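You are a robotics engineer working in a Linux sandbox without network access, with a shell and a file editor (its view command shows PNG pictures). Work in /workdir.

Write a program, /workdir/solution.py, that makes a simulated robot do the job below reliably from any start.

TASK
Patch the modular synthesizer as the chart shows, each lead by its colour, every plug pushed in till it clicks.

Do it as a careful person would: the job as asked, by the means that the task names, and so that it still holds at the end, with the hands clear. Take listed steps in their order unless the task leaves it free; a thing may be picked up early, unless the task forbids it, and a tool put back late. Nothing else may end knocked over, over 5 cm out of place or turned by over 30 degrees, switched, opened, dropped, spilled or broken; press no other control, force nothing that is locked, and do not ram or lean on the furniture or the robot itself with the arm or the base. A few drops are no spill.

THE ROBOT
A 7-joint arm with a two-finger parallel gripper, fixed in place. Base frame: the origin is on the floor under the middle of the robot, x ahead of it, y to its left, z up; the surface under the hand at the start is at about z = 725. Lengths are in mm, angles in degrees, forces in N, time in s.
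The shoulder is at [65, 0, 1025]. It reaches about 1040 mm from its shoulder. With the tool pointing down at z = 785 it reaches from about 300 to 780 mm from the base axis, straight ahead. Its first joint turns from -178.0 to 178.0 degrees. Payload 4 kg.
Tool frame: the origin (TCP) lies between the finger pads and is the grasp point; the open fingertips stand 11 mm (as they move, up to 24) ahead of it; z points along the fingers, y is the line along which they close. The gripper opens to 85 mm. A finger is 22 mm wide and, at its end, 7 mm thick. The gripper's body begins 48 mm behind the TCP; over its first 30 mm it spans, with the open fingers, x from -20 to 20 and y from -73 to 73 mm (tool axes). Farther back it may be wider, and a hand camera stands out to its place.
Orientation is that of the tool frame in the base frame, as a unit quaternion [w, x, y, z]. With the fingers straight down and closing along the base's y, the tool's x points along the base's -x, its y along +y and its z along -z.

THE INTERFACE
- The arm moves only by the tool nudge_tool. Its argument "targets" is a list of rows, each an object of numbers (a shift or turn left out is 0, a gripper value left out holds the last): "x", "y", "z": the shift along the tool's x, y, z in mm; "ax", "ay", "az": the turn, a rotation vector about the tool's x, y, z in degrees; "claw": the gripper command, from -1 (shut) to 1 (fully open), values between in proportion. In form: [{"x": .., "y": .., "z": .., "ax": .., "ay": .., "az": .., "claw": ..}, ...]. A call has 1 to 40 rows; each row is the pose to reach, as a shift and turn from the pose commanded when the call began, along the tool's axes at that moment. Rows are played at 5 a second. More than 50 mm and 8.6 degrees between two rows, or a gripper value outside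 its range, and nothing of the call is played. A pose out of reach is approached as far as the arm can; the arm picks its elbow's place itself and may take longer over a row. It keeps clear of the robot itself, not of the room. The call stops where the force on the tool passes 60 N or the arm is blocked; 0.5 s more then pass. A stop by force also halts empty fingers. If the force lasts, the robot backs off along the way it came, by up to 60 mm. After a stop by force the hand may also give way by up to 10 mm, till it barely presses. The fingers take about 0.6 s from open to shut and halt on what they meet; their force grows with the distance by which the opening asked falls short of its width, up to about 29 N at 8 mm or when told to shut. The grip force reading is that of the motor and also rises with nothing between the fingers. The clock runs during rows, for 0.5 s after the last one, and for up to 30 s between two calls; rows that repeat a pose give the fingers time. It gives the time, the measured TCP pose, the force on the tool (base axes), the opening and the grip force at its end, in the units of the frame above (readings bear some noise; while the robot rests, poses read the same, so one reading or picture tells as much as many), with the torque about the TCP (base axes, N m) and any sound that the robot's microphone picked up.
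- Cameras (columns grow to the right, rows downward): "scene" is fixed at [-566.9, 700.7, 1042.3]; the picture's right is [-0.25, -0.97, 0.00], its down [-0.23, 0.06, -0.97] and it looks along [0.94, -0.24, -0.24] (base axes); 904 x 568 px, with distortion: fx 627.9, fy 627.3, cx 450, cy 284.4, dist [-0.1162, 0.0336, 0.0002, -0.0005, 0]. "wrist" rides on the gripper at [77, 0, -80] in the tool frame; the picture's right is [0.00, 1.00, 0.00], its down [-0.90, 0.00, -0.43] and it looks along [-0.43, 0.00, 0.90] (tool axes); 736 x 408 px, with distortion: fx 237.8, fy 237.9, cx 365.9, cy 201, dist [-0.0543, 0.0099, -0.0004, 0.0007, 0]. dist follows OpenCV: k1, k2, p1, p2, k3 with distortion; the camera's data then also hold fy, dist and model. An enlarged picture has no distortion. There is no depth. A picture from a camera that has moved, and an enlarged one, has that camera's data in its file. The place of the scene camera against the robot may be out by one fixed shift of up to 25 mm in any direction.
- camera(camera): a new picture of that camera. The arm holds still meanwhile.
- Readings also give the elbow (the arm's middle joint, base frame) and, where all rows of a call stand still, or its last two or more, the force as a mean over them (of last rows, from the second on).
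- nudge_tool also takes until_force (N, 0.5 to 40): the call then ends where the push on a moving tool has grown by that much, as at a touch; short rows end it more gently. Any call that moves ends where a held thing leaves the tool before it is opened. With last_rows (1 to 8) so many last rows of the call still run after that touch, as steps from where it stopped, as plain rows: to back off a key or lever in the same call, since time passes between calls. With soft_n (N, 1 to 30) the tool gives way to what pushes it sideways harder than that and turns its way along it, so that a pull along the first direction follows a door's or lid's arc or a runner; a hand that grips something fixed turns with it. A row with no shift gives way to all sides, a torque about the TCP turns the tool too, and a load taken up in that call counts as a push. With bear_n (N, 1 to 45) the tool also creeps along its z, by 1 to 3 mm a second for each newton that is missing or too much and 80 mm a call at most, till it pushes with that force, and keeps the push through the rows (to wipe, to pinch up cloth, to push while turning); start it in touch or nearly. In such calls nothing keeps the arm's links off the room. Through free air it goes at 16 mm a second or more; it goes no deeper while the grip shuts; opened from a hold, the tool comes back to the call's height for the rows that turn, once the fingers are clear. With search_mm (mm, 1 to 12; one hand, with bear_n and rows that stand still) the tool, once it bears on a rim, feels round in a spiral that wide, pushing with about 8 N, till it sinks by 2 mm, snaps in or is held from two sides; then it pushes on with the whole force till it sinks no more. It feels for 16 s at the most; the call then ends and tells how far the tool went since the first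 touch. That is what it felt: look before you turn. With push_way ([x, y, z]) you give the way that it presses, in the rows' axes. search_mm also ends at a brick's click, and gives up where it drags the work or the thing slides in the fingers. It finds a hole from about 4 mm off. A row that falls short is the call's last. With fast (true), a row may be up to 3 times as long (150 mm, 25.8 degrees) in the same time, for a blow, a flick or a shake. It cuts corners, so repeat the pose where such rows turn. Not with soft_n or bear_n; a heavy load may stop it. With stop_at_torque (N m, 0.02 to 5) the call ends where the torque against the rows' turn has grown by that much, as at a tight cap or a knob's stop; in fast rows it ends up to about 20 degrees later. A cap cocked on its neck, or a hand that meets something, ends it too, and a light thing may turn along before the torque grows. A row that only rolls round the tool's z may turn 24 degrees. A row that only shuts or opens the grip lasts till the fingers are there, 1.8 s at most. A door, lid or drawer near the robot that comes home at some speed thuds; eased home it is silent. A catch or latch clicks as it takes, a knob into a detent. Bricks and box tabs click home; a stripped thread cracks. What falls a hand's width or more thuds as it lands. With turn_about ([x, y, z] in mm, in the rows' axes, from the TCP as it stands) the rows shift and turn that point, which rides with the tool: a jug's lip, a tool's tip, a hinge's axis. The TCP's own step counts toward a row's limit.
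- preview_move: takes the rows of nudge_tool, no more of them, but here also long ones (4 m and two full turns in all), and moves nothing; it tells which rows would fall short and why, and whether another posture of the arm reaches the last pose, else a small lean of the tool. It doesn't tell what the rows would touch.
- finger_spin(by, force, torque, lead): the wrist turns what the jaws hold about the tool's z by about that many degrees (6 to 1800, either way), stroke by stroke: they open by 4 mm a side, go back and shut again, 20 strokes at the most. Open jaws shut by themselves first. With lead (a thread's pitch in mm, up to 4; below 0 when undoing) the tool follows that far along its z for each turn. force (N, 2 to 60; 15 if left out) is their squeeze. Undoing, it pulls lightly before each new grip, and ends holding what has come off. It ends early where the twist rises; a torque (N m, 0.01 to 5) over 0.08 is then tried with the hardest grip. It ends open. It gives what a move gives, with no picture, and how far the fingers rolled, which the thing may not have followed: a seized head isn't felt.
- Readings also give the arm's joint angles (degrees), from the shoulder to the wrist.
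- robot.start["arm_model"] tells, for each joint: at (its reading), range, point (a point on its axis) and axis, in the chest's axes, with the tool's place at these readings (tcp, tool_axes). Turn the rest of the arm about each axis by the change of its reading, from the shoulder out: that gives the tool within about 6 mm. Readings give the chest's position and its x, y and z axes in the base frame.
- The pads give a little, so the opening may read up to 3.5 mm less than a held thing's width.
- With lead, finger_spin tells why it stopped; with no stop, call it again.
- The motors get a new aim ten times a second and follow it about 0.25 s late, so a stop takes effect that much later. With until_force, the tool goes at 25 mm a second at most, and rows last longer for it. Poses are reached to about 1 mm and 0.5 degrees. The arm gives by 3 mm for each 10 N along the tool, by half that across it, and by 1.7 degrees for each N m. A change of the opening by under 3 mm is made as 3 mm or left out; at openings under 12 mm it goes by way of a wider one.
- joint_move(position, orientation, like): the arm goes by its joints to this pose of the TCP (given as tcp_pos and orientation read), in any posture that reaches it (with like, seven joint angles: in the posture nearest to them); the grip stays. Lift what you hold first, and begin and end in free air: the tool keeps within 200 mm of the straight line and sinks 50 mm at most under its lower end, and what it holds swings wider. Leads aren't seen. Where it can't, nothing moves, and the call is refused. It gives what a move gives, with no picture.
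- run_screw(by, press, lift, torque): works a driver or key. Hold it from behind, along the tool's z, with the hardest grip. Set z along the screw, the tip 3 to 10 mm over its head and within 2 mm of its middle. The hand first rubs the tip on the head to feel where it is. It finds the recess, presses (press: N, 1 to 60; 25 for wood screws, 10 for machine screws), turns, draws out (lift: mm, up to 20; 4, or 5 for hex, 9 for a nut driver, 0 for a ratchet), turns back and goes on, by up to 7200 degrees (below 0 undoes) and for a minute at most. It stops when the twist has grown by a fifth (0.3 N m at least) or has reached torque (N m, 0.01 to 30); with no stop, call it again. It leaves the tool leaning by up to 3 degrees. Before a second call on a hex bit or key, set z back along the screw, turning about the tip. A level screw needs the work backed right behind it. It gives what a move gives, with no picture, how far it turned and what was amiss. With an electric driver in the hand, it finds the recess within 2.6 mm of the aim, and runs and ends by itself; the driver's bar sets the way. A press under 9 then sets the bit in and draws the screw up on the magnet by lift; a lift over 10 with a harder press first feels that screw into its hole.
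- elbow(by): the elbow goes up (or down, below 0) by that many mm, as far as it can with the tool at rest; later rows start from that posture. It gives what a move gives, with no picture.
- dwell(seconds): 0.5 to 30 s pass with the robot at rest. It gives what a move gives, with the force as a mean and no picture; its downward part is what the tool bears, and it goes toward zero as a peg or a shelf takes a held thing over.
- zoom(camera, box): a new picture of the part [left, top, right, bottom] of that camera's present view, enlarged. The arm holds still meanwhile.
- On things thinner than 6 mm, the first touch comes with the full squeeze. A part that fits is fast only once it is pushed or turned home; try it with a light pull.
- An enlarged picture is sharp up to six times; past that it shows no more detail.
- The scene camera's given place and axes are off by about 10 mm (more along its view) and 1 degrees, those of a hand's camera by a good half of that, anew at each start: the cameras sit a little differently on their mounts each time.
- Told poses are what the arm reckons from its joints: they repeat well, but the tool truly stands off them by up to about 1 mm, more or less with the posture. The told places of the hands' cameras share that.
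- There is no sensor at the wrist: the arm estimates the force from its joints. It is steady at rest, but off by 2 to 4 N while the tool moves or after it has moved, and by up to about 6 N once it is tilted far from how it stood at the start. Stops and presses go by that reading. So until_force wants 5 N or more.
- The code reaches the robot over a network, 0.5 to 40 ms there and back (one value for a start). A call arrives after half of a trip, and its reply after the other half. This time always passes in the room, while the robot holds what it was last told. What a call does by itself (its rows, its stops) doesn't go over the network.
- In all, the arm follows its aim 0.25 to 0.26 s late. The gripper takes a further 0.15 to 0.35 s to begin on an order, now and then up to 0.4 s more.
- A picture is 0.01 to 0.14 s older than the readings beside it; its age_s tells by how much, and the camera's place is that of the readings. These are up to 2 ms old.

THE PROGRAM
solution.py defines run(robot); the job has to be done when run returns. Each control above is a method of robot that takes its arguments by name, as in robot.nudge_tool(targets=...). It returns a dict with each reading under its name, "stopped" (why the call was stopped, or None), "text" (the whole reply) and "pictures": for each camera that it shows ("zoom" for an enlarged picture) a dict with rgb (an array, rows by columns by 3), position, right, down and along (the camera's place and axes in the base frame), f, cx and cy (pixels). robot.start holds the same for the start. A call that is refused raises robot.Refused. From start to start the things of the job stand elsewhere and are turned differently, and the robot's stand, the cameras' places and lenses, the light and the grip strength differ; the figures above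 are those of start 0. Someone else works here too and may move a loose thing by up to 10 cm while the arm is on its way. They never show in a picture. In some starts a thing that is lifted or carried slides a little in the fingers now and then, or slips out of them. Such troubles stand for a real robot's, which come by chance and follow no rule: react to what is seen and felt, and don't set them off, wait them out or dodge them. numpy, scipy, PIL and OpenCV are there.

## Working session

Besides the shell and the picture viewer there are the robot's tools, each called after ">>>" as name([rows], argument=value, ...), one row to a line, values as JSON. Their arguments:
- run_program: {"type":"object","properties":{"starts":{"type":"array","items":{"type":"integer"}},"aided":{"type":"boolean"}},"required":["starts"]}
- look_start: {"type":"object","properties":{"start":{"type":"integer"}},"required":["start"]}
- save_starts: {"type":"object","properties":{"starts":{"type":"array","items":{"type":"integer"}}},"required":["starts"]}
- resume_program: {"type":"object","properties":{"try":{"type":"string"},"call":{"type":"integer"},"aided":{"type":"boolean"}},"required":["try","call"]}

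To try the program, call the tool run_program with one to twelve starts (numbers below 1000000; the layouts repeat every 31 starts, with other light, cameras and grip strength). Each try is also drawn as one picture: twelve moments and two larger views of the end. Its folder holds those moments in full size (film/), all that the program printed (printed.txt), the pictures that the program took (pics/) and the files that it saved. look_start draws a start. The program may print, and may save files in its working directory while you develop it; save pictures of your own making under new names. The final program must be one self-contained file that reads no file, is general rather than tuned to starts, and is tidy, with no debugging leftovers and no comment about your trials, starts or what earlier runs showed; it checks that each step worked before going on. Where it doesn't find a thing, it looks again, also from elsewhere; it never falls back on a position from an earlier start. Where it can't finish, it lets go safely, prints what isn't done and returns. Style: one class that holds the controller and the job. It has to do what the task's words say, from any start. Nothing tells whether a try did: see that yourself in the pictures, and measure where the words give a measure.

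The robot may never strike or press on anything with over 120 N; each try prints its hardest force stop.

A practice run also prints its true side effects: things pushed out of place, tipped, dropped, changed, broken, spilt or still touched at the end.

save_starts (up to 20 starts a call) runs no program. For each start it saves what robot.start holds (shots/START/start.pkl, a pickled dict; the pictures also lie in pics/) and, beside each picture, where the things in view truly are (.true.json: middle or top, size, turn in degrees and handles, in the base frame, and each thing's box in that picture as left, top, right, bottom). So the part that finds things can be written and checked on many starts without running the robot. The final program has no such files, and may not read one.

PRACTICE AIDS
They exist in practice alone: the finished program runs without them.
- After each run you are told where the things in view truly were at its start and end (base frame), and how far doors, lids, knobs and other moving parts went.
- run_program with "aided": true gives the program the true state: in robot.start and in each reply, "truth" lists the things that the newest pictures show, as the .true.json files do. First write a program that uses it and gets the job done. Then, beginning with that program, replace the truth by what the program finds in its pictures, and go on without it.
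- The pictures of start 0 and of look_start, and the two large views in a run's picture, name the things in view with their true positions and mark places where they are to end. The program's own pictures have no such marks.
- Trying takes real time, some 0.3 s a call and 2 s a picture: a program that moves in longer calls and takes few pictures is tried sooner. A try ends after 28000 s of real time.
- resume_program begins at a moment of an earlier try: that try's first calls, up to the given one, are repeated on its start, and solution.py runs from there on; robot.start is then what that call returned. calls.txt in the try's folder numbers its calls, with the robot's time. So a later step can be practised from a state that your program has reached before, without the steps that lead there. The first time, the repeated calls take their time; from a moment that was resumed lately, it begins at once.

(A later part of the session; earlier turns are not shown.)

```bash
cd /workdir; sed -n 1010,1500p core.py
```

```text
            slope = (cv2.Sobel(rgb, -1, 1, 0) + 1j * cv2.Sobel(rgb, -1, 0, 1)) * 0.3 * width
            field = (slope ** 2).mean(2) / (rgb.mean(2) + 25) ** 2
            field /= np.abs(field) + 0.12 ** 2
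            view['edges', gap] = np.dstack([field.real, field.imag]).astype(np.float32)
        points, normals, parts = self.outline(middles, ways, view['eye'])
        out = (project(view, points + 0.5 * normals) - project(view, points)) @ [1, 1j] + 1e-9
        return ((sample(view['edges', gap], view, points) @ [1, 1j]) * np.abs(out) ** 2 / out ** 2).real, parts

    def colour_match(self, view, colour, middles, ways, gap):
        """How well the colour fills the plugs' outlines and ends at them."""
        if (colour, gap) not in view:
            scale = view['f'] / norm(middles.mean(0) - view['eye'])
            view[colour, gap] = cv2.GaussianBlur(self.tint(view, colour), (0, 0), max(0.5, 0.7 * gap * scale))
        points, normals, parts = self.outline(middles, ways, view['eye'])
        body = np.isin(parts, (SIDE, FRONT, REAR))
        points, normals = points[:, body], normals[:, body]
        step = sample(view[colour, gap], view, points - gap * normals) - sample(view[colour, gap], view, points + gap * normals)
        inner = middles[:, None] + np.array([7, 2, -3, -8, -16, -21])[:, None] * ways[:, None]
        return 0.8 * step.mean(1) / 0.85 + 0.2 * sample(view[colour, gap], view, inner).mean(1)

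    def plug_match(self, view, colour, middles, ways, gap):
        """How well plugs at these places show in a picture; gap is the width over which edges are judged."""
        edges, parts = self.edge_match(view, middles, ways, gap)
        shape = edges @ PART_WEIGHTS[parts.astype(int)] / PART_WEIGHTS[parts.astype(int)].sum()
        if colour is None:
            return shape
        share = 0.3 if colour == 'white' else 0.55
        return (1 - share) * shape + share * self.colour_match(view, colour, middles, ways, gap)

    def trace_plug(self, view, middle, way, shifts, tilts, reaches=(1.2, 0.8, 0.5, 0.5)):
        """Draws a plug's outline onto the nearest edges; the rows of shifts and tilts are the doubts in its place.

        Gives the middle, the way, and the share of the outline that then lies on edges.
        """
        if 'smooth' not in view:
            view['smooth'] = cv2.GaussianBlur(view['rgb'].astype(np.float32), (0, 0), 1.)
        moves = np.zeros((len(shifts) + len(tilts), 2, 3))
        moves[:len(shifts), 0], moves[len(shifts):, 1] = shifts, tilts
        x = np.zeros(len(moves))
        pixel = norm(middle - view['eye']) / view['f']
        for reach in reaches:
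            places = np.tensordot(x + np.vstack([0 * x, 0.02 * np.eye(len(x))]), moves, 1) + [middle, way]
            points, normals, parts = self.outline(places[:, 0], unit(places[:, 1]), view['eye'])
            ticks = np.arange(-reach - 1.5 * pixel, reach + 1.6 * pixel, pixel / 2)
            along = np.cross(normals[0], unit(middle - view['eye']))
            grid = (points[0][:, None, None] + ticks[:, None, None] * normals[0][:, None, None]
                    + np.array([-0.3, 0, 0.3])[:, None] * along[:, None, None])
            profile = sample(view['smooth'], view, grid).mean(2)
            slope = norm(profile[:, 2:] - profile[:, :-2]) / (profile.mean((1, 2))[:, None] + 25)
            peak = (slope[:, 1:-1] >= slope[:, 2:]) & (slope[:, 1:-1] >= slope[:, :-2])
            k = np.argmax(peak * np.sqrt(slope[:, 1:-1]) * np.exp(-0.5 * (ticks[2:-2] / reach) ** 2), 1)
            a, b, c = (slope[np.arange(len(k)), k + i] for i in range(3))
            offset = ticks[k + 2] + pixel / 4 * np.clip((a - c) / (a - 2 * b + c - 1e-9), -1, 1)
            clear = peak.any(1) * b ** 2 / (b ** 2 + 0.035 ** 2)
            pixels = project(view, points)
            out = (project(view, points[0] + 0.1 * normals[0]) - pixels[0]) * 10
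            jacobian = np.sum((pixels[1:] - pixels[0]) * out, -1).T / 0.02 / np.sum(out * out, -1)[:, None]
            doubt = np.where(parts == INNER, 0.5, 0.05 + 0.4 * pixel + 0.12 * (reach - 0.5))
            step = 0 * x
            for _ in range(5):
                weight = clear / (doubt ** 2 + (offset - jacobian @ step) ** 2) / 2
                step = np.linalg.solve((jacobian.T * weight) @ jacobian + np.eye(len(x)), jacobian.T @ (weight * offset) - x)
            x += step
        on_edge = clear * np.exp(-0.5 * ((offset - jacobian @ step) / (1.5 * doubt)) ** 2)
        middle, way = np.tensordot(x, moves, 1) + [middle, way]
        return middle, unit(way), np.average(on_edge, weights=PART_WEIGHTS[parts.astype(int)])

    def unrest(self, middles, ways):
        """A cost for plugs that would be sunk into their support, and a slight one for those that float."""
        ends = self.support(middles[:, None] + np.array([-11, 10])[:, None] * ways[:, None]) - 6
        return 0.03 * np.maximum(-ends - 0.5, 0).sum(1) + 0.02 * np.tanh(np.abs(ends) / 4).sum(1)

    def fit_plug(self, views, colour, middle, way, shifts, tilts):
        """Moves a loose plug to where it fits the pictures; the rows of shifts and tilts span the search."""
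        random = np.random.default_rng(0)
        mean, spread = np.zeros(5), np.eye(5)

        def place(x):
            return middle + x[..., :3] @ shifts, unit(way + x[..., 3:] @ tilts)

        for gap in (2., 1.2, 0.7):
            spread = spread + np.eye(5) * (0.12 * gap) ** 2
            for _ in range(3):
                x = np.vstack([mean, random.multivariate_normal(mean, spread, 220)])
                score = np.mean([self.plug_match(v, colour, *place(x), gap) for v in views], 0)
                order = np.argsort(self.unrest(*place(x)) - score)[:22]
                weights = np.linspace(1, 0.1, len(order))
                moved = x[order] - mean
                spread = 0.25 * spread + 0.75 * (moved.T * weights) @ moved / weights.sum()
                mean = weights @ x[order] / weights.sum()
        return place(mean)

    def search_plug(self, views, colour, middles):
        """The loose plug that best fits the pictures, sought in every direction from these places."""
        k = np.arange(260) + 0.5
        z, around = np.r_[1 - k / 130, np.zeros(40)], np.r_[k * 2.39996, np.arange(40) * np.pi / 20]
        ways = np.column_stack([np.sqrt(1 - z * z) * np.cos(around), np.sqrt(1 - z * z) * np.sin(around), z])
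        places = (middles[:, None, None] + np.array([-5, 0, 5])[:, None, None] * ways).reshape(-1, 3)
        ways = np.tile(ways, (3 * len(middles), 1))
        score = np.mean([self.plug_match(v, colour, places, ways, 2.) for v in views], 0) - self.unrest(places, ways)
        fits = []
        for _ in range(2):
            k = score.argmax()
            score[ways @ ways[k] > 0.5] = -np.inf
            fits.append(self.refit_plug(views, colour, places[k], ways[k], 2.))
        return max(fits, key=lambda fit: fit[2].mean() - self.unrest(fit[0][None], fit[1][None])[0])

    def refit_plug(self, views, colour, middle, way, spread):
        """Middle and way of a loose plug near the given ones, and how well it shows in each picture."""
        sight = frame(middle - views[0]['eye'], views[0]['axes'][:, 0]).T
        tilts = frame(way, np.roll(way, 1) + 0.3)[:, :2].T
        middle, way = self.fit_plug(views, colour, middle, way, spread * sight * [[1], [1], [2]], 0.08 * spread * tilts)
        tilts = frame(way, np.roll(way, 1) + 0.3)[:, :2].T
        depth, tilt = (0.8, 0.03) if len(views) > 1 else (3, 0.06)
        fits = [self.trace_plug(v, middle, way, sight * [[1], [1], [depth]], tilt * tilts) for v in views]
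        match = [np.sqrt(share * max(self.plug_match(v, colour, m[None], w[None], 0.7)[0], 0))
                 for v, (m, w, share) in zip(views, fits)]
        return fits[0][0], fits[0][1], np.array(match)

    def hand_mask(self, view):
        """1 where the picture isn't covered by the fingers."""
        p, r = view['pose']
        mask = np.ones(view['rgb'].shape[:2], np.uint8)
        for low, high in hand_boxes(view['opening'])[:7] + [[-2], [2]]:
            corners = np.stack(np.meshgrid(*zip(low, high)), -1).reshape(-1, 3)
            pixels = np.clip(project(view, p + corners @ r.T), -5000, 5000).astype(np.int32)
            cv2.fillConvexPoly(mask, cv2.convexHull(pixels), 0)
        return mask

    def thick_places(self, view, colour):
        """Where the colour is as thick as a plug: (likeness, place if resting, place by its size), likeliest first."""
        thick = cv2.distanceTransform(np.uint8(self.tint(view, colour) > 0.5) * self.hand_mask(view), cv2.DIST_L2, 5)
        thick = cv2.GaussianBlur(thick, (0, 0), 0.4 + view['f'] / 600)
        scale = view['f'] / max(self.table_place(view['eye'])[2], 80)
        j, i = np.nonzero((thick == cv2.dilate(thick, disc(int(8 * scale) | 1))) & (thick > 1.5))
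        if not len(i):
            return []
        order = np.argsort(-thick[j, i])[:400]
        sight, size = rays(view, np.column_stack([i, j])[order]), thick[j, i][order] / view['f']
        depth = np.full(len(sight), 40.)
        for _ in range(25):
            points = view['eye'] + depth[:, None] * sight
            depth += (np.minimum(self.support(points), self.chart_distance(points) + 4) - 6) / norm(sight)
        u, v, w = self.table_place(points).T
        likely = (size * depth > 3.3) & (size * depth < 12) & (np.abs(u) < 440) & (np.abs(v) < 330)
        likely &= self.chart_distance(points) > 3
        for jack in (jack for jack, c in self.plugged.items() if c == colour):
            likely &= norm(np.cross(self.on_panel(JACKS[jack] + 12 * UP) - view['eye'], unit(sight))) > 12
        tilt, around = (a.ravel() for a in np.meshgrid([0, -0.7, 0.7], np.arange(24) * np.pi / 12))
        ways = np.tile(np.column_stack([np.cos(tilt) * np.cos(around), np.cos(tilt) * np.sin(around), np.sin(tilt)]), (3, 1))
        slides = np.repeat([-5, 0, 5], len(tilt))[:, None] * ways
        doubt = 0.1 * (v < -230) + 0.1 * ((np.abs(np.abs(u) - 158) < 12) & (np.abs(v - 18) < 88) & (w > 12))
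        places = []
        for k in np.nonzero(likely)[0][:80]:
            match = self.plug_match(view, colour, points[k] + slides, ways, 2.)
            places.append((match.max() - doubt[k], points[k] + slides[match.argmax()],
                           view['eye'] + sight[k] * min(depth[k], 6 / size[k])))
        places.sort(key=lambda place: -place[0])
        return [a for k, a in enumerate(places) if a[0] > 0.28 and all(norm(a[1] - b[1]) > 18 for b in places[:k])]

    def laid_flat(self, view, colour, middle, way):
        """The plug as it would lie flat on the table along the same lines of sight, and how well that fits."""
        ends = np.array([middle + 15 * way, middle - 15 * way]) - view['eye']
        ends = view['eye'] + ends * (self.on_table([0, 0, 6]) - view['eye'])[2] / ends[:, 2:]
        middle, way = ends.mean(0), unit(ends[0] - ends[1])
        side = np.cross(UP, way)
        middle, way, share = self.trace_plug(view, middle, way, [1.5 * way, side, 0.5 * UP], [0.04 * side])
        return middle, way, np.sqrt(share * max(self.plug_match(view, colour, middle[None], way[None], 0.7)[0], 0))

    def examine(self, colour, point, reach=22.):
        """Looks closely at a place; gives the loose plug of this colour that shows there, or None."""
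        view = self.close_up(point, 53 + reach)
        sight = unit(point - view['eye'])
        places = [place for place in self.thick_places(view, colour) if norm(np.cross(place[1] - view['eye'], sight)) < reach]
        for _, resting, by_size in places[:2] or [(0, point, point - 12 * sight)]:
            middle, way, (match,) = self.search_plug([view], colour, np.array([resting, by_size]))
            lying = self.laid_flat(view, colour, middle, way)
            flat = lying[2] > max(match - 0.03, 0.68) and self.support(lying[0]) > 4
            if flat:
                middle, way, match = lying
            self.show('examine_' + colour, view, [(match, middle, way)])
            if match > (0.5 if places else 0.58) and not self.in_a_jack(middle, way):
                return dict(colour=colour, middle=middle, way=way, match=match, flat=flat, views=[view])
        return None

    def in_a_jack(self, middle, way):
        """Whether a plug seen at this place is one of those that stand in the panel."""
        return way @ self.normal() < -0.7 and any(norm(self.on_panel(JACKS[jack] + 15 * UP) - middle) < 14
                                                  for jack in self.plugged)

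    def survey(self):
        """Takes a wide picture and notes where loose plugs seem to be."""
        self.overview = self.picture()
        for colour in self.patch:
            new = [place[:2] for place in self.thick_places(self.overview, colour)]
            old = [(0.9 * like, place) for like, place in self.loose.get(colour, [])
                   if all(norm(place - other) > 25 for _, other in new)]
            self.loose[colour] = sorted(new + old, key=lambda hint: -hint[0])[:4]

    def plugs_in_sight(self, colour):
        self.survey()
        places = self.thick_places(self.overview, colour)[:6]
        self.show('survey_' + colour, self.overview, marks=[place[1] for place in places])
        found = []
        for _, resting, _ in places:
            if len(found) + list(self.plugged.values()).count(colour) < 2:
                plug = self.examine(colour, resting)
                if plug and all(norm(plug['middle'] - other['middle']) > 11 for other in found):
                    found.append(plug)
        self.note('in sight', colour, [p[0] for p in places], [(p['match'], p['flat'], self.table_place(p['middle']), p['way'] @ level_axes(self.yaw)) for p in found])
        return found

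    def cross_sights(self, plug, view):
        """Fits a plug to its last picture and to this one, whatever its distance in the former."""
        first = plug['views'][0]
        along = plug['middle'] + np.arange(-24, 61, 3.)[:, None] * unit(first['eye'] - plug['middle'])
        thick = cv2.distanceTransform(np.uint8(self.tint(view, plug['colour']) > 0.5), cv2.DIST_L2, 5)
        likely = sample(thick, view, along) * (self.support(along) > 2)
        return self.search_plug([view, first], plug['colour'], np.array([plug['middle'], along[likely.argmax()]]))

    def confirm(self, plug):
        """Looks at a plug from a second side, and places it by both pictures."""
        ray = unit(plug['views'][0]['eye'] - plug['middle'])
        if not self.look_at(plug['middle'], 250, lambda t, r: 3 * np.maximum(28 - between(t, ray), 0)
                            + 30 * np.abs(t @ plug['way'])):
            return False
        view = self.close_up(plug['middle'], 80)
        middle, way, match = self.cross_sights(plug, view)
        self.note('confirm', match, self.table_place(middle), way @ level_axes(self.yaw))
        self.show('confirm_' + plug['colour'], view, [(match[0], middle, way)])
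        if match.min() < 0.45 or self.in_a_jack(middle, way):
< truncated lines 232-260 >
        self.note('straddling', kept[2], match, (middle - plug['middle']) @ self.aim[1], between(way, plug['way']))
        self.show('straddle_' + colour, view, [(match[0], middle, way)])
        if match[0] < max(kept[2][0] + 0.08, 0.55):
            return False
        shift, swing = (middle - plug['middle']) @ self.aim[1], (way - plug['way']) @ self.aim[1]
        moved = norm(shift * [1, 0.6, 1]) > 3 or norm(swing * [1, 0.6, 1]) > 0.21
        plug.update(middle=middle, way=way, views=[view])
        return moved

    def trace_cable(self, views, colour, start, way, length):
        """Points along a cable from start on, 8 mm apart, and how clearly two of the pictures show each of them."""
        ridges = []
        for view in views:
            tint, scale = self.tint(view, colour), view['f'] / norm(start - view['eye'])
            ridge = cv2.GaussianBlur(tint, (0, 0), 1.3 * scale) - 0.5 * cv2.GaussianBlur(tint, (0, 0), 5 * scale)
            ridges.append(np.where(self.hand_mask(view), ridge, 0.2).astype(np.float32))
        bend, around = np.radians([(0, 0)] + [(b, a) for b in (9, 20, 32) for a in range(0, 360, 30)]).T
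        bends = np.column_stack([np.sin(bend) * np.cos(around), np.sin(bend) * np.sin(around), np.cos(bend)])
        paths = start + np.mgrid[-2:3:2, -2:3:2, -2:3:2].reshape(3, -1).T[:, None]
        ways, score = np.tile(way, (len(paths), 1)), np.zeros(len(paths))
        for _ in range(int(length / 8)):
            onward = bends @ np.swapaxes(frame(ways, np.roll(ways, 1, -1) + 0.3), 1, 2)
            steps = paths[:, -1, None, None] + np.array([4, 8])[:, None] * onward[:, :, None]
            seen = np.array([sample(ridge, view, steps, 0.2).mean(2)
                             * np.minimum(norm(np.cross(onward, unit(steps[:, :, 0] - view['eye']))) / 0.6, 1)
                             for ridge, view in zip(ridges, views)])
            total = (score[:, None] + seen.sum(0) + 2 * seen.min(0) - 2 * bend ** 2
                     - 0.3 * np.maximum(1 - self.support(steps[:, :, 1]), 0)).ravel()
            order = np.argsort(-total)[:3000]
            ends = steps[:, :, 1].reshape(-1, 3)[order]
            best = np.sort(np.unique(np.round(ends / 2), axis=0, return_index=True)[1])[:250]
            paths = np.concatenate([paths[order[best] // len(bends)], ends[best, None]], 1)
            ways, score = onward.reshape(-1, 3)[order[best]], total[order[best]]
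        return paths[0], np.sort([sample(ridge, view, paths[0]) for ridge, view in zip(ridges, views)], 0)[-2]

    def find_plugs(self, colour):
        """Yields lists of the loose plugs of a colour, as seen from one place after another."""
        hints = [place for like, place in self.loose.get(colour, [])[:2] if like > 0.4]
        if len(hints) == 2 and norm(hints[0] - hints[1]) < 150:
            hints = [np.mean(hints, 0)]
        stations = [self.on_table([u, v, 20]) for u, v in ((0, -110), (-230, 0), (230, 0), (-190, -160), (190, -160),
                                                           (0, 30), (-250, 130), (250, 130))]
        last = hints[0] if hints else self.origin
        for place in hints + sorted(stations, key=lambda station: norm(station - last)):
            if self.look_at(place, 310):
                yield self.plugs_in_sight(colour)

    def clutter(self, view, points, colours):
        """Whether a picture shows a lead of one of these colours at each point."""
        on_table = self.support(points) > self.table_place(points)[..., 2] - 1
        return np.any([(sample(self.tint(view, c), view, points) > 0.9) & (on_table | (c != 'white')) for c in colours], 0)

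    def covered(self, plug):
        """How far other leads lie over a plug or where the fingertips would come down beside it, from 0 to 1."""
        way, side = plug['way'], unit(np.cross(plug['way'], UP + 1e-3))
        others = [c for c in self.patch if c != plug['colour']]
        beside = sheet(plug['middle'] - 3 * UP, way, side, np.arange(-13., 3), np.r_[-17:-9, 10:18])
        over = sheet(plug['middle'] + 4 * UP, way, side, np.arange(-20., 13), np.arange(-3., 4))
        return min(1, 4 * sum(self.clutter(plug['views'][0], grid, colours).mean()
                              for grid, colours in ((beside, self.patch), (over, others))))

    # ---- Choosing how to hold a plug

    @staticmethod
    def in_hand(angle):
        """Middle and way of a plug in the tool's axes, when the fingers meet it at this angle from behind.

        The fingertips' lower corner stands 5 mm beyond the plug's axis, so just clear of a table.
        """
        sin, cos = np.sin(np.radians(angle)), np.cos(np.radians(angle))
        way = np.array([sin, 0, cos])
        side = 1 if angle <= 90 else -1
        return [-11 * side, 0, 24] + 5 * np.array([cos, 0, -sin]) + (11.5 * side - 5 * cos / sin) * way, way

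    @staticmethod
    def holding(held, middle, axes):
        """The tool's poses that put a held plug at middle, with its way as the z and the hand's y as the y of axes."""
        r = axes @ frame(held[1], np.cross([0, 1., 0], held[1])).T
        return middle - r @ held[0], r

    def grasps(self, plug, angles, near):
        """Tool poses that take the plug, the poses from which they are approached, and the holds."""
        way, middle = plug['way'], plug['middle']
        roll = np.radians(np.r_[np.arange(0, 360, 15.), -18, -12, -8, -4, 4, 8, 12, 18])
        level = frame(way, UP + 1e-3)
        tops = np.vstack([np.cos(roll)[:, None] * level[:, 0] + np.sin(roll)[:, None] * level[:, 1], self.normal()])
        out = []
        for angle in angles:
            held = self.in_hand(abs(angle))
            p, r = self.holding(held, middle, frame(way, tops))
            if angle < 0:
                r = r * [-1, -1, 1]
                held = held[0] * [-1, 1, 1], held[1] * [-1, 1, 1]
            room = self.room(p, r, OPEN)
            backs = unit(frame(way, tops)[..., 0] - r[..., 2])
            for k in np.nonzero(room > -4.4)[0]:
                grasp = p[k] + frame(way, tops[k])[:, 0] * np.clip(0.8 - room[k], 0, 3.4)
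                cost = 10 * max(0.5 - room[k], 0) + 0.1 * between(tops[k], UP)
                out.append(dict(p=grasp, r=r[k], hover=grasp + 55 * backs[k], held=held, cost=cost, angle=angle))
        if not out:
            return []
        p, hover, r = (np.array([g[key] for g in out]) for key in ('p', 'hover', 'r'))
        q, reach = self.posture(p, r, near)
        free = np.minimum(self.room(p, r, OPEN), self.room(hover, r, OPEN)) > -1.2
        reach += self.brushing(p, r, OPEN) + 0.3 * self.postures(hover, r)[1].min(1)
        for g, q, reach, free in zip(out, q, reach, free):
            g.update(q=q, cost=g['cost'] + reach if free else np.inf)
        return sorted((g for g in out if np.isfinite(g['cost'])), key=lambda g: g['cost'])

    def seatings(self, jack, held, r_now, near):
        """The ways of setting a held plug into a jack, the cheapest first.

        The hand had better lean away from the jack at the lead's other end, or the cable comes to lie across it.
        """
        n, axes = self.normal(), panel_axes(self.yaw)
        lean = np.radians(np.arange(0, 360, 10.))
        tops = np.cos(lean)[:, None] * axes[:, 0] + np.sin(lean)[:, None] * axes[:, 1]
        p, r = self.holding(held, self.on_panel(JACKS[jack]) + (TIP - SEATED) * n, frame(-n, tops))
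        q, cost = self.posture(p, r, near)
        way = r_now @ held[1]
        untwisted = turn(unit(np.cross(way, -n)) * np.radians(between(way, -n))) @ r_now
        twist = between(r[..., 1], untwisted[:, 1])
        tip = self.on_panel(JACKS[jack]) + 10 * n
        sight = unit(p + r @ self.told_mount[0] + (10 + SEATED) * n - tip)[:, None]
        hidden = 5 * np.maximum(6 - self.clearance(tip + sight * np.arange(15, 130, 6)[:, None]).min(1), 0)
        for other in self.plugged:
            mast = self.on_panel(JACKS[other] + np.arange(5, 60, 6)[:, None] * UP) - tip
            aside = norm(mast - sight * np.maximum(np.sum(mast * sight, -1, keepdims=True), 0)).min(1)
            hidden += 3 * np.maximum(12 - aside, 0)
        cost += (0.2 * twist + hidden + self.brushing(p, r, OPEN) + 0.3 * self.postures(p + 100 * n, r)[1].min(1)
                 + np.where(self.room(p, r, OPEN) > 0, 0, np.inf))
        if self.tether is not None:
            cost += 70 * np.clip(tops @ unit(self.tether - self.on_panel(JACKS[jack] + 35 * UP)) + 0.1, 0, 1)
        return [dict(jack=jack, p=p[k], r=r[k], q=q[k], cost=cost[k], lean=np.degrees(lean[k]), twist=twist[k])
                for k in np.argsort(cost) if np.isfinite(cost[k])]

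    def way_to_jack(self, start, near, seating):
        above = seating['p'] + 95 * self.normal(), seating['r']
        return self.route(start, near, above, seating['q'], HOLDING)

    def jack_cost(self, jack, jacks, point):
        """A cost for going from a point to this one of the jacks; the one in front had better come last."""
        return 0.1 * norm(self.on_panel(JACKS[jack]) - point) + 12 * any(other[1] < jack[1] for other in jacks)

    def direct_plans(self, plug, near, closing=None):
        """(cost, grasp, seating) for the grasps from which a plug can go straight into a jack.

        With closing, only those in which the fingers close about along that line.
        """
        grasps = [(g['cost'] + STEEPNESS[g['angle']] + self.tried_before(plug, g), g)
                  for g in self.grasps(plug, STEEPNESS, near) if closing is None or between(g['r'][:, 1], closing) < 35]
        plans, jacks = [], self.missing(plug['colour'])
        for cost, grasp in sorted(grasps, key=lambda pair: pair[0])[:5]:
            for jack in jacks:
                plans += [(cost + self.jack_cost(jack, jacks, plug['middle']) + seating['cost'], grasp, seating)
                          for seating in self.seatings(jack, grasp['held'], grasp['r'], grasp['q'])[:7:3]]
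        return sorted(plans, key=lambda plan: plan[0])[:12]

    def indirect_plans(self, plug, near, closing=None):
        """(cost, grasp, None) for the grasps from which a plug has to be laid down and gripped anew."""
        plans = [(120 + g['cost'] + 0.2 * abs(abs(g['angle']) - 75) + 30 * (g['angle'] < 0) + self.tried_before(plug, g), g, None)
                 for g in self.grasps(plug, FROM_ABOVE, near) if closing is None or between(g['r'][:, 1], closing) < 35]
        return sorted(plans, key=lambda plan: plan[0])[:8]

    def tried_before(self, plug, grasp):
        """A cost for earlier grasps of this plug that came to nothing, the more so for those like this one."""
        return sum(20 + 45 * (norm(rotvec(r.T @ grasp['r'])) < 0.45)
                   for middle, r in self.tried if norm(middle - plug['middle']) < 25)

    def goes_on(self, colour, grasp, seating, q):
        """Whether the arm could get on from a grasp, made with these joint angles, to a seating or else to the table."""
        lifted = grasp['p'] + 50 * UP, grasp['r']
        if seating:
            onward = self.way_to_jack(lifted, q, seating)
            return self.can_follow(q, lifted, onward and onward + [(seating['p'], seating['r'])]) is not None
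        return self.way_to_table(colour, grasp['held'], lifted, q) is not None

    def resting_places(self, colour, held, start, near):
        """Tool poses and postures that lay a held plug on the table where it is easy to take again, the best first."""
        middle, way = start[0] + start[1] @ held[0], start[1] @ held[1]
        u, v, heading = (a.ravel() for a in np.meshgrid(np.arange(-320, 321, 32.), np.arange(-150, 120, 25.),
                                                        np.arange(24) * np.pi / 12))
        middles = self.on_table(np.column_stack([u, v, 0 * u + 7]))
        ways = np.column_stack([np.cos(heading), np.sin(heading), 0 * u])
        cost = 0.15 * norm(middles - middle) + 0.2 * between(ways, way)
        for before, _ in self.tried:
            cost += 0.5 * np.maximum(50 - norm(middles - before), 0)
        for jack in (jack for jack, c in self.plugged.items() if c == colour):
            cost += np.maximum(norm(middles - 60 * ways - self.on_panel(JACKS[jack] + 50 * UP)) - 210, 0)
        body = middles[:, None] + np.array([-45, -30, -15, 0, 15, 30])[:, None] * ways[:, None]
        cost[self.clearance(body + 20 * UP).min(1) < 24] = np.inf
        cost += np.maximum(-160 - self.table_place(body)[..., 1].min(1), 0) + 2.5 * len(self.plugged) * (np.abs(u) < 190)
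        if self.tether is None:
            cost += 1.5 * (np.maximum(-110 - v, 0) + np.maximum(-160 - self.table_place(middles - 180 * ways)[:, 1], 0))
        best = np.argsort(cost)[:900]
        middles, ways, cost = middles[best], ways[best], cost[best]
        beside = (middles[:, None, None] + np.arange(-20, 21, 4)[:, None] * ways[:, None, None]
                  + np.arange(-20, 21, 4)[:, None, None] * np.cross(ways, UP)[:, None, None])
        cost += 200 * self.clutter(self.overview, beside - 4 * UP, self.patch).mean((1, 2))
        for swung in (-0.3, 0.3):
            p, r = self.holding(self.in_hand(33), middles, frame(ways @ about_z(swung), UP))
            q, cramped = self.postures(p, r)
            cost += (0.4 * np.where(q[..., 5] * near[5] > 0, cramped, cramped + 150).min(1)
                     + 10 * np.maximum(0.5 - self.room(p, r, OPEN), 0))
        p, r = self.holding(held, middles, frame(ways, np.sign(held[1][0]) * UP))
        p[:, 2] += np.clip(1 - self.room(p, r, OPEN), 0, 12)
        q, reach = self.posture(p, r, near)
        cost += reach + np.where(self.room(p, r, OPEN) > 0, 0, np.inf)
        return [(cost[k], p[k], r[k], q[k]) for k in np.argsort(cost)[np.r_[:32:4, 32:300:30]] if np.isfinite(cost[k])]

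    def as_laid(self, colour, held, pose):
        """The plug as it lies on the table between the fingers."""
        p, r = pose
        middle, way = p + r @ held[0], unit(np.cross(r[:, 1], UP))
        return dict(colour=colour, middle=middle + UP * (6 - self.table_place(middle)[2]), way=way * np.sign(way @ r @ held[1]))

    def regrips(self, plug, plans, start, near):
        """Yields the grasps of those plans that the arm can carry out, starting with the fingers astride the plug."""
        for _, grasp, seating in plans:
            q = self.can_follow(near, start, [(grasp['p'], grasp['r'])])
            if q is not None and self.goes_on(plug['colour'], grasp, seating, q):
                yield grasp

    def way_to_table(self, colour, held, start, near, onward=False):
        """A path to just over a place where the held plug can be laid down, and the pose that lays it there.

        With onward, places from which the fingers can go straight on to plug it in come first.
        """
        first = None
        for cost, p, r, q in self.resting_places(colour, held, start, near):
            path = self.route(start, near, (p + 35 * UP - 25 * r @ held[1], r), q, HOLDING)
```

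```bash
cd /workdir; sed -n 1500,2021p core.py
```

```text
            path = self.route(start, near, (p + 35 * UP - 25 * r @ held[1], r), q, HOLDING)
            q = self.can_follow(near, start, path and path + [(p, r)])
            if q is None:
                continue
            plug, first = self.as_laid(colour, held, (p, r)), first or (path, (p, r))
            if not onward or any(self.regrips(plug, self.direct_plans(plug, q, r[:, 1])[:6:2], (p, r), q)):
                self.note('   to table', cost, self.table_place(p), r @ held[1] @ level_axes(self.yaw), onward)
                return path, (p, r)
        self.note('   no onward place', first is not None)
        return first

    # ---- Taking a plug

    def holds(self):
        """Whether the fingers are shut on a plug's barrel."""
        return 9 < self.reading['opening'] < 13.5

    def go_over(self, colour, plans):
        """Goes to the hovering pose of the cheapest plan that the arm can carry out; gives its grasp, or None."""
        for cost, grasp, seating in sorted(plans, key=lambda plan: plan[0]):
            there = self.route(self.aim, self.joints(), (grasp['hover'], grasp['r']), grasp['q'], OPEN)
            q = self.can_follow(self.joints(), self.aim, there and there + [(grasp['p'], grasp['r'])])
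            if q is not None and self.goes_on(colour, grasp, seating, q) and self.travel(there):
                self.among_cables = True
                self.raise_elbow()
                self.note('plan', cost, grasp['angle'], grasp['q'], seating and (seating['jack'], seating['lean'], seating['twist']))
                if self.in_reach([(grasp['p'], grasp['r'])]):
                    return grasp
        return None

    def nearest_grasp(self, plug, angle):
        """The grasp of the plug, at about this angle, that is most like the way the hand stands; or None."""
        def swing(grasp):
            return np.degrees(norm(rotvec(self.aim[1].T @ grasp['r'])))

        angles = [a for a in {*STEEPNESS, *FROM_ABOVE} if abs(a - angle) <= 15]
        return min((g for g in self.grasps(plug, angles, self.joints()) if swing(g) < 35), default=None,
                   key=lambda g: g['cost'] + swing(g) + abs(g['angle'] - angle))

    def descend(self, grasp):
        """Brings the open fingers down to a grasp, feeling for what is in the way; tells whether they got there."""
        back, self.aim = unit(grasp['hover'] - grasp['p']), self.pose()
        near = grasp['p'] + back * np.clip((self.aim[0] - grasp['p']) @ back, 20, 38)
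        arrived = (self.glide((near, grasp['r']), step=18)
                   and self.move((grasp['p'], grasp['r']), step=5, settle=1, until_force=12))
        self.note('at grasp', (self.pose()[0] - grasp['p']) @ level_axes(self.yaw), self.force())
        return arrived or norm(self.pose()[0] - grasp['p']) < 3.5

    def skim(self, grasp):
        """Goes to a grasp near by, the fingers astride the lead and just clear of what it lies on."""
        p, r = (np.array(part) for part in zip(*self.rows(self.aim, [(grasp['p'], grasp['r'])], 12, 6)))
        p[:, 2] += np.clip(2 - self.room(p, r, OPEN), 0, 12)
        path = list(zip(p, r)) + [(grasp['p'], grasp['r'])]
        if self.room(p, r, OPEN).min() > -1:
            self.travel(path, until_force=16)
        self.note('skimmed', grasp['angle'], (self.pose()[0] - grasp['p']) @ level_axes(self.yaw), self.force())
        return self.off((grasp['p'], grasp['r'])) < 9

    def straddle(self, plug, grasp):
        """Brings the open fingers astride a plug: straight down or, if something lies beside it, along its lead."""
        for along in (0, -30, 30):
            offset = along * unit(plug['way'] * [1, 1, 0])
            aside = dict(grasp, p=grasp['p'] + offset, hover=grasp['hover'] + offset)
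            if along and (self.room(aside['p'][None], grasp['r'][None], OPEN)[0] < -1.2
                          or not self.in_reach([(aside['p'], grasp['r'])])):
                continue
            if self.descend(aside):
                return not along or self.skim(grasp)
            self.shift(22 * unit(grasp['hover'] - grasp['p']))
        return False

    def raise_grip(self):
        """Lifts what the shut fingers hold; tells whether that is a plug or a cable, and came along."""
        lifted = 1.5 < self.reading['opening'] < 13.5 and self.shift(50 * UP)
        self.trail = []
        return lifted

    def lift(self, plug, grasp):
        """Shuts the fingers that stand astride a plug, and lifts it. Gives the hold, or None."""
        for _ in range(2):
            if not self.has_moved(plug):
                break
            grasp = self.nearest_grasp(plug, grasp['angle'])
            if grasp is None or not self.skim(grasp):
                return None
        p, r = self.pose()
        self.fingers(0)
        self.note('shut', self.reading['opening'], self.reading['finger_force'])
        held = r.T @ (plug['middle'] - p) * [1, 0, 1], unit(r.T @ plug['way'] * [1, 0, 1]), 0.
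        if not self.raise_grip():
            return None
        return self.look_at_held(plug['colour'], held)[0] if self.holds() else held

    def take(self, plug):
        """Takes a loose plug by its barrel or, if there is no way to, by its cable. Gives the hold, or None."""
        colour = plug['colour']
        for _ in range(3):
            plans = self.direct_plans(plug, self.joints()) + self.indirect_plans(plug, self.joints())
            grasp = self.go_over(colour, [plan for plan in plans if plan[0] + 50 * self.covered(plug) < 240])
            if grasp is None:
                break
            self.tried.append((plug['middle'], grasp['r']))
            if not self.look_again(plug):
                return None
            grasp = self.nearest_grasp(plug, grasp['angle'])
            if grasp:
                return self.lift(plug, grasp) if self.straddle(plug, grasp) else None
        self.tried = self.tried[-1:]
        return self.take_cable(colour, plug['middle'] - 23 * plug['way'], -plug['way'], plug)

    def take_cable(self, colour, start, way, plug=None):
        """Pinches the cable that leaves start along way: near its loose plug, or, if that is unseen, far along it.

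        Gives a hold for where the loose plug seems to be, or None.
        """
        middle = start + 40 * way if plug else self.on_table([self.table_place(start)[0], -70, 50])
        views = []

        def unlike_before(towards, r):
            return (sum(3 * np.maximum(30 - between(towards, view['eye'] - middle), 0) for view in views)
                    + 40 * np.maximum(-r[..., 0] @ way, 0))

        for _ in range(3):
            if self.look_at(middle, 270, unlike_before, above=20.):
                views.append(self.close_up(middle, 240) if plug else self.picture())
        if len(views) < 2:
            return None
        points, clear = self.trace_cable(views, colour, start, way, 150 if plug else 340)
        self.note('CABLE', clear, self.table_place(points[::3]))
        [self.show('cable_%d' % i, v, dots=points) for i, v in enumerate(views)]  #dev
        others, plans = [c for c in self.patch if c != colour], []
        for k in range(1 if plug else 12, len(points) - 1, 2):
            if clear[k - 1:k + 2].mean() < 0.25 or clear[:k + 1].mean() < 0.2:
                continue
            along = unit(points[k - 1] - points[k + 1]) * (1 if plug else -1)
            end = plug['middle'] if plug else points[k] + 60 * along
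            piece = dict(middle=points[k] + 3 * along - UP * np.clip(self.support(points[k]) - 5, 0, 5), way=along)
            beside = sheet(points[k], along, unit(np.cross(along, UP)), np.arange(-11., 12), np.arange(-16., 17))
            crowded = min(self.clutter(view, beside, others).mean() for view in views)
            for grasp in self.grasps(piece, (65, 90, 115, -90), self.joints())[:3]:
                chord = grasp['r'].T @ (end - points[k]) * [1, 0, 1]
                grasp['held'] = grasp['r'].T @ (end - grasp['p']), unit(chord), 0.
                plans.append((grasp['cost'] + (3 if plug else -3) * k + 300 * crowded + 30 * (grasp['angle'] < 0)
                              + self.tried_before(piece, grasp), grasp, None))
        grasp = self.go_over(colour, sorted(plans, key=lambda plan: plan[0])[:10])
        if grasp is None:
            return None
        self.tried.append((grasp['p'] + 19 * grasp['r'][:, 2], grasp['r']))
        if not self.descend(grasp):
            return None
        self.fingers(0)
        self.note('pinched', self.reading['opening'])
        return grasp['held'] if self.raise_grip() else None

    def lay_down(self, colour, held, onward=False):
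        """Lays the held plug on the table or, if there is no way to, on what is below; tells whether it is on the table."""
        self.raise_elbow()
        for _ in range(2):
            way = self.way_to_table(colour, held, self.aim, self.joints(), onward)
            there = way is not None and self.travel(way[0], 25, 7)
            if there or not self.trail:
                break
            self.retrace()
        if there:
            self.raise_elbow()
            self.move((way[1][0] + 12 * UP, way[1][1]), way[1], step=5, settle=1, until_force=11)
            there = self.off(way[1]) < 12
        else:
            p, r = self.aim[0] - np.arange(0, 300, 4.)[:, None] * UP, self.aim[1]
            free = np.cumprod(self.room(p, np.tile(r, (len(p), 1, 1)), OPEN) > 2).sum()
            self.move((p[max(free - 1, 0)], r), step=5, until_force=11)
        self.note('laid', there, self.table_place(self.pose()[0] + self.pose()[1] @ held[0]), self.force())
        self.loose[colour] = [(1., self.pose()[0] + self.pose()[1] @ held[0])]
        return there

    def regrip(self, colour, held):
        """Lays the held plug down and takes it again from behind; the fingers stay round it. Gives the hold, or None."""
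        by_barrel = self.holds()
        if not self.lay_down(colour, held, by_barrel and held[1][0] > 0):
            return None
        self.fingers(CAGE if by_barrel else OPEN)
        (p, r), q = self.pose(), self.joints()
        plug = self.as_laid(colour, held, (p, r)) if by_barrel else self.examine(colour, p + r @ held[0], 45.)
        self.note('REGRIP', plug and (plug.get('match'), self.table_place(plug['middle']), plug['way'] @ level_axes(self.yaw)))
        if not plug:
            return None
        plans = self.direct_plans(plug, q, r[:, 1]) + ([] if by_barrel else self.indirect_plans(plug, q, r[:, 1]))
        for grasp in self.regrips(plug, plans, self.aim, q):
            if self.in_reach([(grasp['p'], grasp['r'])]):
                self.tried.append((plug['middle'], grasp['r']))
                return self.lift(plug, grasp) if self.skim(grasp) else None
        return None

    def fit_held(self, view, colour, middle, way, y):
        """Where a picture shows the plug that was last at this place between the pads, which close along y.

        Gives its middle, its way, and how well it shows. If it shows well nowhere, it is left where it was.
        """
        across = unit(np.cross(y, way))
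        tinted = None if colour == 'white' else colour

        def merit(fit):
            return fit[2] + self.plug_match(view, tinted, fit[0][None], fit[1][None], 0.8)[0]

        best = kept = self.trace_plug(view, middle, way, [0.3 * way, 0.2 * across, 0.4 * y], [0.008 * across, 0.01 * y])
        highest = merit(kept) + 0.12
        near = np.arange(-9, 12.1, 0.75), np.arange(-36, 55, 3), [0], [-0.6, 0, 0.6]
        wide = np.arange(-20, 12.1, 1.), np.arange(-40, 81, 4), np.array([-18, -13, -8, -4, 0, 4, 8, 13, 18]), [0]
        for ranges, gap, skewing in ((near, 0.8, 0.02), (wide, 1., 0.05)):
            slide, tilt, skew, side = (a.reshape(-1, 1) for a in np.meshgrid(*ranges))
            ways = unit(np.cos(np.radians(tilt)) * way + np.sin(np.radians(tilt)) * across + np.radians(skew) * y)
            middles = middle - 6 * way + (6 + slide) * ways + side * y
            score = self.plug_match(view, tinted, middles, ways, gap)
            score -= 0.04 * np.sqrt(np.abs(slide) / 3 + np.abs(tilt) / 8.6)[:, 0]
            for _ in range(3):
                k = score.argmax()
                aside = unit(np.cross(y, ways[k]))
                fit = self.trace_plug(view, middles[k], ways[k], [2 * ways[k], 1.2 * aside, 0.6 * y], [0.08 * aside, skewing * y])
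                if merit(fit) - 0.002 * between(fit[1], way) > highest:
                    best, highest = fit, merit(fit) - 0.002 * between(fit[1], way)
                score[norm(middles + TIP * ways - middles[k] - TIP * ways[k]) < 3] = -np.inf
            if best[2] > 0.6:
                break
        return best if best[2] > 0.5 else kept

    def look_at_held(self, colour, held):
        """The hold as a picture shows it (the plug's middle and way, and how well it shows), and the picture."""
        p, r = self.pose()
        view = self.close_up(p + r @ (held[0] + 3 * held[1]), 58)
        middle, way, match = self.fit_held(view, colour, p + r @ held[0], r @ held[1], r[:, 1])
        now = r.T @ (middle - p), r.T @ way, match
        self.note('held', match, 'tip', now[0] + TIP * now[1], 'angle', np.degrees(np.arctan2(now[1][0], now[1][2])), np.degrees(now[1][1]), 'was', held[0] + TIP * held[1], np.degrees(np.arctan2(held[1][0], held[1][2])))
        self.show('held_' + colour, view, [(match, middle, way)])
        return now, view

    # ---- Plugging in

    def fit_for_jack(self, held):
        """Whether the plug stands far enough and straight enough out of the fingers to be plugged in."""
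        middle, way = held[:2]
        return self.holds() and between(way, UP) < 52 and way[0] > 0 and abs(way[1]) < 0.17 and middle[2] + TIP * way[2] > 37

    def tip_place(self, held, jack):
        """Where the held plug's tip is, from the jack, in the panel's axes."""
        p, r = self.pose()
        return (p + r @ (held[0] + TIP * held[1]) - self.on_panel(JACKS[jack])) @ panel_axes(self.yaw)

    def lined_up(self, held, target):
        """The pose that stands the held plug square to the panel with its tip at target."""
        n = self.normal()
        return self.holding(held, target + TIP * n, frame(-n, np.cross(self.aim[1][:, 1], -n)))

    def hole_in(self, view, jack):
        """Where a picture shows the jack, on the panel, or None."""
        rings = self.find_rings(view, 5, [jack], 0.55)
        return self.onto_panel(view, rays(view, rings[jack])[0]) if rings else None

    def onto_panel(self, view, ray):
        return view['eye'] + ray * ((self.origin - view['eye']) @ self.normal()) / (ray @ self.normal())

    def enter(self, colour, jack, held):
        """Sets the held plug's pin into the jack and pushes. Tells whether it is in, and gives the hold."""
        n, hole = self.normal(), self.on_panel(JACKS[jack])
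        aim = np.zeros(3)
        if not self.glide(self.lined_up(held, hole + 50 * n), step=18):
            return False, held
        self.move(self.lined_up(held, hole + 12 * n), step=5, settle=1, until_force=12)
        for count, (lengthwise, sideways) in enumerate(((1.5, 0), (-3, 0), (1.5, 1.5), (0, -3), (0, 0))):
            if not self.holds():
                break
            held, view = self.look_at_held(colour, held)
            if not self.fit_for_jack(held) or (held[2] < 0.45 and count >= 2):
                break
            seen, self.aim = self.hole_in(view, jack), self.pose()
            if seen is not None and not aim.any():
                aim = (seen - hole) * max(0.7, 1 - 0.6 / norm(seen - hole))
            place = self.tip_place(held, jack) - aim @ panel_axes(self.yaw)
            if norm(place[:2]) > 0.7 or place[2] > 16:
                self.move(self.lined_up(held, hole + aim + 8 * n), step=4, settle=1, until_force=12)
            self.note('above', self.tip_place(held, jack), seen is not None, aim @ panel_axes(self.yaw), self.force() @ panel_axes(self.yaw))
            if self.tip_place(held, jack)[2] > 16:
                break
            self.move(self.lined_up(held, hole + aim - 9 * n), step=2.5, settle=1, until_force=8)
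            self.note('touch', self.tip_place(held, jack), self.force() @ panel_axes(self.yaw), self.reading.get('heard'))
            firm = self.tip_place(held, jack)[2] < -3 and self.push(held, jack, 20)
            if self.clicked:
                return True, held
            held, view = self.look_at_held(colour, held)
            height = self.tip_place(held, jack)[2]
            self.note('stands', firm, height)
            if firm and height < -5.5:
                return True, held
            seen = self.hole_in(view, jack)
            p, r = self.pose()
            tip = p + r @ (held[0] + TIP * held[1])
            if seen is not None and held[2] > 0.45 and abs(height) < 5.5:
                miss = self.onto_panel(view, tip - view['eye']) - seen
                aim = tip - height * n - hole - miss
                self.note('missed by', miss @ panel_axes(self.yaw))
            else:
                aim = aim + lengthwise * np.cross(n, r[:, 1]) + sideways * r[:, 1]
            self.move((p + (10 - min(height, 0)) * n, r), step=5, settle=1)
        return False, held

    def push(self, held, jack, most):
        """Pushes the plug on, with a slight twist to and fro, till it clicks, slides, or the force grows too large.

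        Tells whether it clicked or stood firm against the push.
        """
        n, hole, hardest = self.normal(), self.on_panel(JACKS[jack]), 0
        along = self.aim[1][:, 2]
        onward = -n + 0.4 * (along - n * (along @ n))
        for shift in [-n * (self.tip_place(held, jack)[2] + DETENT) + 3.5 * onward] + [2.5 * onward] * 6:
            p, r = self.aim[0] + shift, self.aim[1]
            twists = [turn(np.radians(angle) * n) for angle in (5, -5, 0)]
            self.move(*[(hole + twist @ (p - hole), twist @ r) for twist in twists], step=3, swing=5, settle=1)
            self.note('push', self.tip_place(held, jack), self.force() @ panel_axes(self.yaw), self.reading.get('heard'))
            hardest = max(hardest, self.force() @ n)
            if self.clicked or hardest > most or self.tip_place(held, jack)[2] < -SEATED - 1:
                break
        self.move(self.pose(), step=3)
        return self.clicked or hardest > 12

    def press_home(self, jack):
        """Grips a plug that stands in its jack afresh, by its barrel or behind that, and pushes till it clicks.

        Tells whether a plug does stand there.
        """
        for angle, behind, most in ((20, 0, 24), (8, 11, 32), (25, -2, 26), (8, 13, 38)):
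            if self.clicked:
                break
            self.fingers(OPEN)
            middle, way = self.in_hand(30)
            swing = turn([0, np.radians(angle - 30), 0])
            held = [0, 0, 20] + swing @ (middle + behind * way - [0, 0, 20]), swing @ way
            if self.move(self.lined_up(held, self.on_panel(JACKS[jack] - DETENT * UP)), step=5, settle=1, until_force=16):
                opening = self.fingers(0)
                self.note('regripped in jack', angle, behind, opening)
                if behind == 0 and opening < 9:
                    return False
                if 3.5 < opening < 13.5:
                    self.push(held, jack, most)
        return True

    def go_over_jack(self, jacks, held, avoid=()):
        """Carries the hand to over one of the jacks; gives the seating, or None. Leans near avoid are costly."""
        seatings = [(s['cost'] + self.jack_cost(jack, jacks, self.aim[0])
                     + sum(40 * (between(s['r'][:, 1], other) < 35) for other in avoid), s)
                    for jack in jacks for s in self.seatings(jack, held, self.aim[1], self.joints())[::2]]
        for cost, seating in sorted(seatings, key=lambda pair: pair[0])[:12]:
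            onward, seat = self.way_to_jack(self.aim, self.joints(), seating), (seating['p'], seating['r'])
            if self.can_follow(self.joints(), self.aim, onward and onward + [seat]) is not None and self.travel(onward, 25, 7):
                self.among_cables = True
                self.raise_elbow()
                self.note('carry', seating['jack'], seating['lean'], seating['twist'], cost, self.joints())
                if self.in_reach([seat]):
                    return seating
        return None

    def insert(self, colour, held):
        """Carries the held plug to one of the jacks and pushes it home. Gives the hold if it still has it, or None."""
        missed = []
        while len(missed) < 2 and self.fit_for_jack(held) and held[2] > 0.42:
            seating = self.go_over_jack(self.missing(colour), held, missed)
            if seating is None:
                break
            jack, self.clicked = seating['jack'], False
            entered, held = self.enter(colour, jack, held)
            if entered:
                if self.press_home(jack):
                    self.plugged[jack], self.tried = colour, []
                    self.unclicked |= set() if self.clicked else {jack}
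                self.note('INSERTED' if self.clicked else 'UNCLICKED', colour, jack, jack in self.plugged, self.joints(), self.reading['t'])
                return None
            self.note('NOT ENTERED', self.reading['opening'])
            self.misses, self.shaken = self.misses + 1, True
            self.shift(np.clip(80 - self.tip_place(held, jack)[2], 5, 80) * self.normal())
            missed.append(seating['r'][:, 1])
            held = self.look_at_held(colour, held)[0]
        return held

    # ---- The job

    def pick_up(self, colour):
        """Finds a loose plug of the colour and takes it. Gives the hold, or None."""
        doubtful = []
        for plugs in self.find_plugs(colour):
            costs = [min([plan[0] for plan in self.direct_plans(plug, self.joints())] + [170]) + 100 * self.covered(plug)
                     for plug in plugs]
            self.note('costs', costs, [self.covered(plug) for plug in plugs])
            for k in np.argsort(costs):
                if plugs[k]['flat'] or self.confirm(plugs[k]):
                    return self.take(plugs[k])
                if all(norm(plugs[k]['middle'] - middle) > 25 for middle, _ in self.tried):
                    doubtful.append(plugs[k])
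        if doubtful:
            return self.take(max(doubtful, key=lambda plug: plug['match']))
        return None if self.tether is None else self.take_cable(colour, self.tether, self.normal())

    def plug_in(self, colour):
        """Makes one attempt to put a loose plug of the colour into a jack that the chart gives it."""
        twin = [jack for jack in self.patch[colour] if jack in self.plugged]
        self.tether, self.slack = self.on_panel(JACKS[twin[0]] + 35 * UP) if twin else None, TETHER
        self.note('=====', colour, self.missing(colour), self.reading['t'])
        held = self.pick_up(colour)
        for regrips in range(4):
            held = held and self.insert(colour, held)
            if held is None or self.reading['opening'] < 1.5:
                break
            if regrips == 3 or self.misses >= 2:
                self.lay_down(colour, held)
                break
            held = self.regrip(colour, held)
        self.tether, self.misses = None, 0
        self.withdraw()
        self.show('scene', None)

    def seat_match(self, view, jack, colour):
        """How well a picture shows a plug in the jack as fully in, and as stopped at the catch."""
        n = self.normal()
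        places = np.array([(u, v, TIP - depth) for depth in (SEATED, DETENT) for u in (-.6, 0, .6) for v in (-.6, 0, .6)])
        middles, ways = self.on_panel(JACKS[jack] + places), np.tile(-n, (len(places), 1))
        edges, parts = self.edge_match(view, middles, ways, 0.8)
        match = edges[:, ~np.isin(parts, (METAL, POINT))].mean(1)
        if colour != 'white':
            match = 0.45 * match + 0.55 * self.colour_match(view, colour, middles, ways, 0.8)
        return match.reshape(2, -1).max(1)

    def inspect(self):
        """Looks at the panel from several sides; notes which plugs are in, and which of them aren't fully in."""
        wanted = {jack: colour for colour, jacks in self.patch.items() for jack in jacks}
        matches, popped, self.popped = {jack: [] for jack in wanted}, self.popped, False
        self.follow_panel()
        for towards in ((0, .1, 1), (-.8, -.3, 1), (0, -1.3, 1), (.8, -.3, 1)):
            self.look_at(self.origin, 270, lambda t, r: 2 * between(t, level_axes(self.yaw) @ towards), tilts=(0, 18, 34, 48))
            view = self.close_up(self.origin + 10 * UP, 185)
            self.show('inspect', view)
            for jack, colour in wanted.items():
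                matches[jack].append(self.seat_match(view, jack, colour))
        for jack in matches: self.note('seat', jack, wanted[jack], np.array(matches[jack]).T, jack in self.plugged)
        for jack, match in matches.items():
            seated, caught = np.sort(match, 0)[-2:].mean(0)
            suspect = popped or jack in self.unclicked
            if jack not in self.plugged:
                if max(seated, caught) > 0.38:
                    self.plugged[jack] = wanted[jack]
                    self.unclicked |= {jack} if caught > seated else set()
            elif max(seated, caught) < (0.19 if suspect else 0.12):
                del self.plugged[jack]
                self.unclicked.discard(jack)
            elif caught > max(seated + (0 if suspect else 0.12), 0.19):
                self.unclicked.add(jack)
            elif jack in self.pushed_again:
                self.unclicked.discard(jack)

    def push_again(self, jack):
        """Goes back to a plug that stands in its jack short of the click, and presses it home."""
        colour, held, self.clicked = self.plugged.pop(jack), self.in_hand(25), False
        self.note('REPAIR', colour, jack)
        self.pushed_again.append(jack)
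        stands = True
        if self.go_over_jack([jack], held) and self.glide(self.lined_up(held, self.on_panel(JACKS[jack] + 50 * UP)), step=18):
            stands = self.press_home(jack)
        if stands:
            self.plugged[jack] = colour
        if self.clicked or not stands:
            self.unclicked.discard(jack)
        self.withdraw()

    def missing(self, colour):
        return [jack for jack in self.patch[colour] if jack not in self.plugged]

    def turn_of(self, colour):
        """Leads that lie in front of the panel go first, before other leads hang over them."""
        places = [self.table_place(place) for _, place in self.loose.get(colour, [])[:2]]
        return min((abs(u) + 0.5 * v for u, v, _ in places), default=np.inf)

    def patch_all(self):
        """Plugs in what is missing and checks the panel, till a check finds nothing amiss or the time is up."""
        attempts, last, checked = dict.fromkeys(sorted(self.patch, key=self.turn_of), 0), None, False
        while self.reading['t'] < TIME_LIMIT:
            waiting = [colour for colour in attempts if self.missing(colour)]
            doubtful = [jack for jack in sorted(self.unclicked) if self.pushed_again.count(jack) < 3]
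            if self.popped or not (waiting or checked):
                self.inspect()
                checked = True
            elif self.shaken:
                self.follow_panel()
            elif waiting:
                colour = min(waiting, key=lambda c: (attempts[c] // 8, len(self.missing(c))))
                self.tried = self.tried if colour == last else []
                self.plug_in(colour)
                attempts[colour], last, checked = attempts[colour] + 1, colour, False
            elif doubtful:
                self.push_again(doubtful[0])
                checked = False
            else:
                break

    def run(self):
        self.fingers(OPEN)
        if not self.find_synthesizer():
            print('Nothing is patched: the synthesizer was not found.')
        elif not self.read_chart():
            print('Nothing is patched: the chart could not be read.')
        else:
            for u in (240, -240):
                self.look_at(self.on_table([u, -30, 0]), 330)
                self.survey()
            self.patch_all()
            self.look_at(self.origin, 430, tilts=(0, 18))
            self.report()

    def report(self):
        faults = [f'the {colour} lead is not in the jack at column {jack[0] + 1}, row {jack[1] + 1}'
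                  for colour in self.patch for jack in self.missing(colour)]
        faults += [f'the plug at column {column + 1}, row {row + 1} has not clicked' for column, row in self.unclicked]
        print('Not done: ' + '; '.join(faults) + '.' if faults else f'All {len(self.plugged)} plugs are in.')


def run(robot):
    Patcher(robot).run()
```

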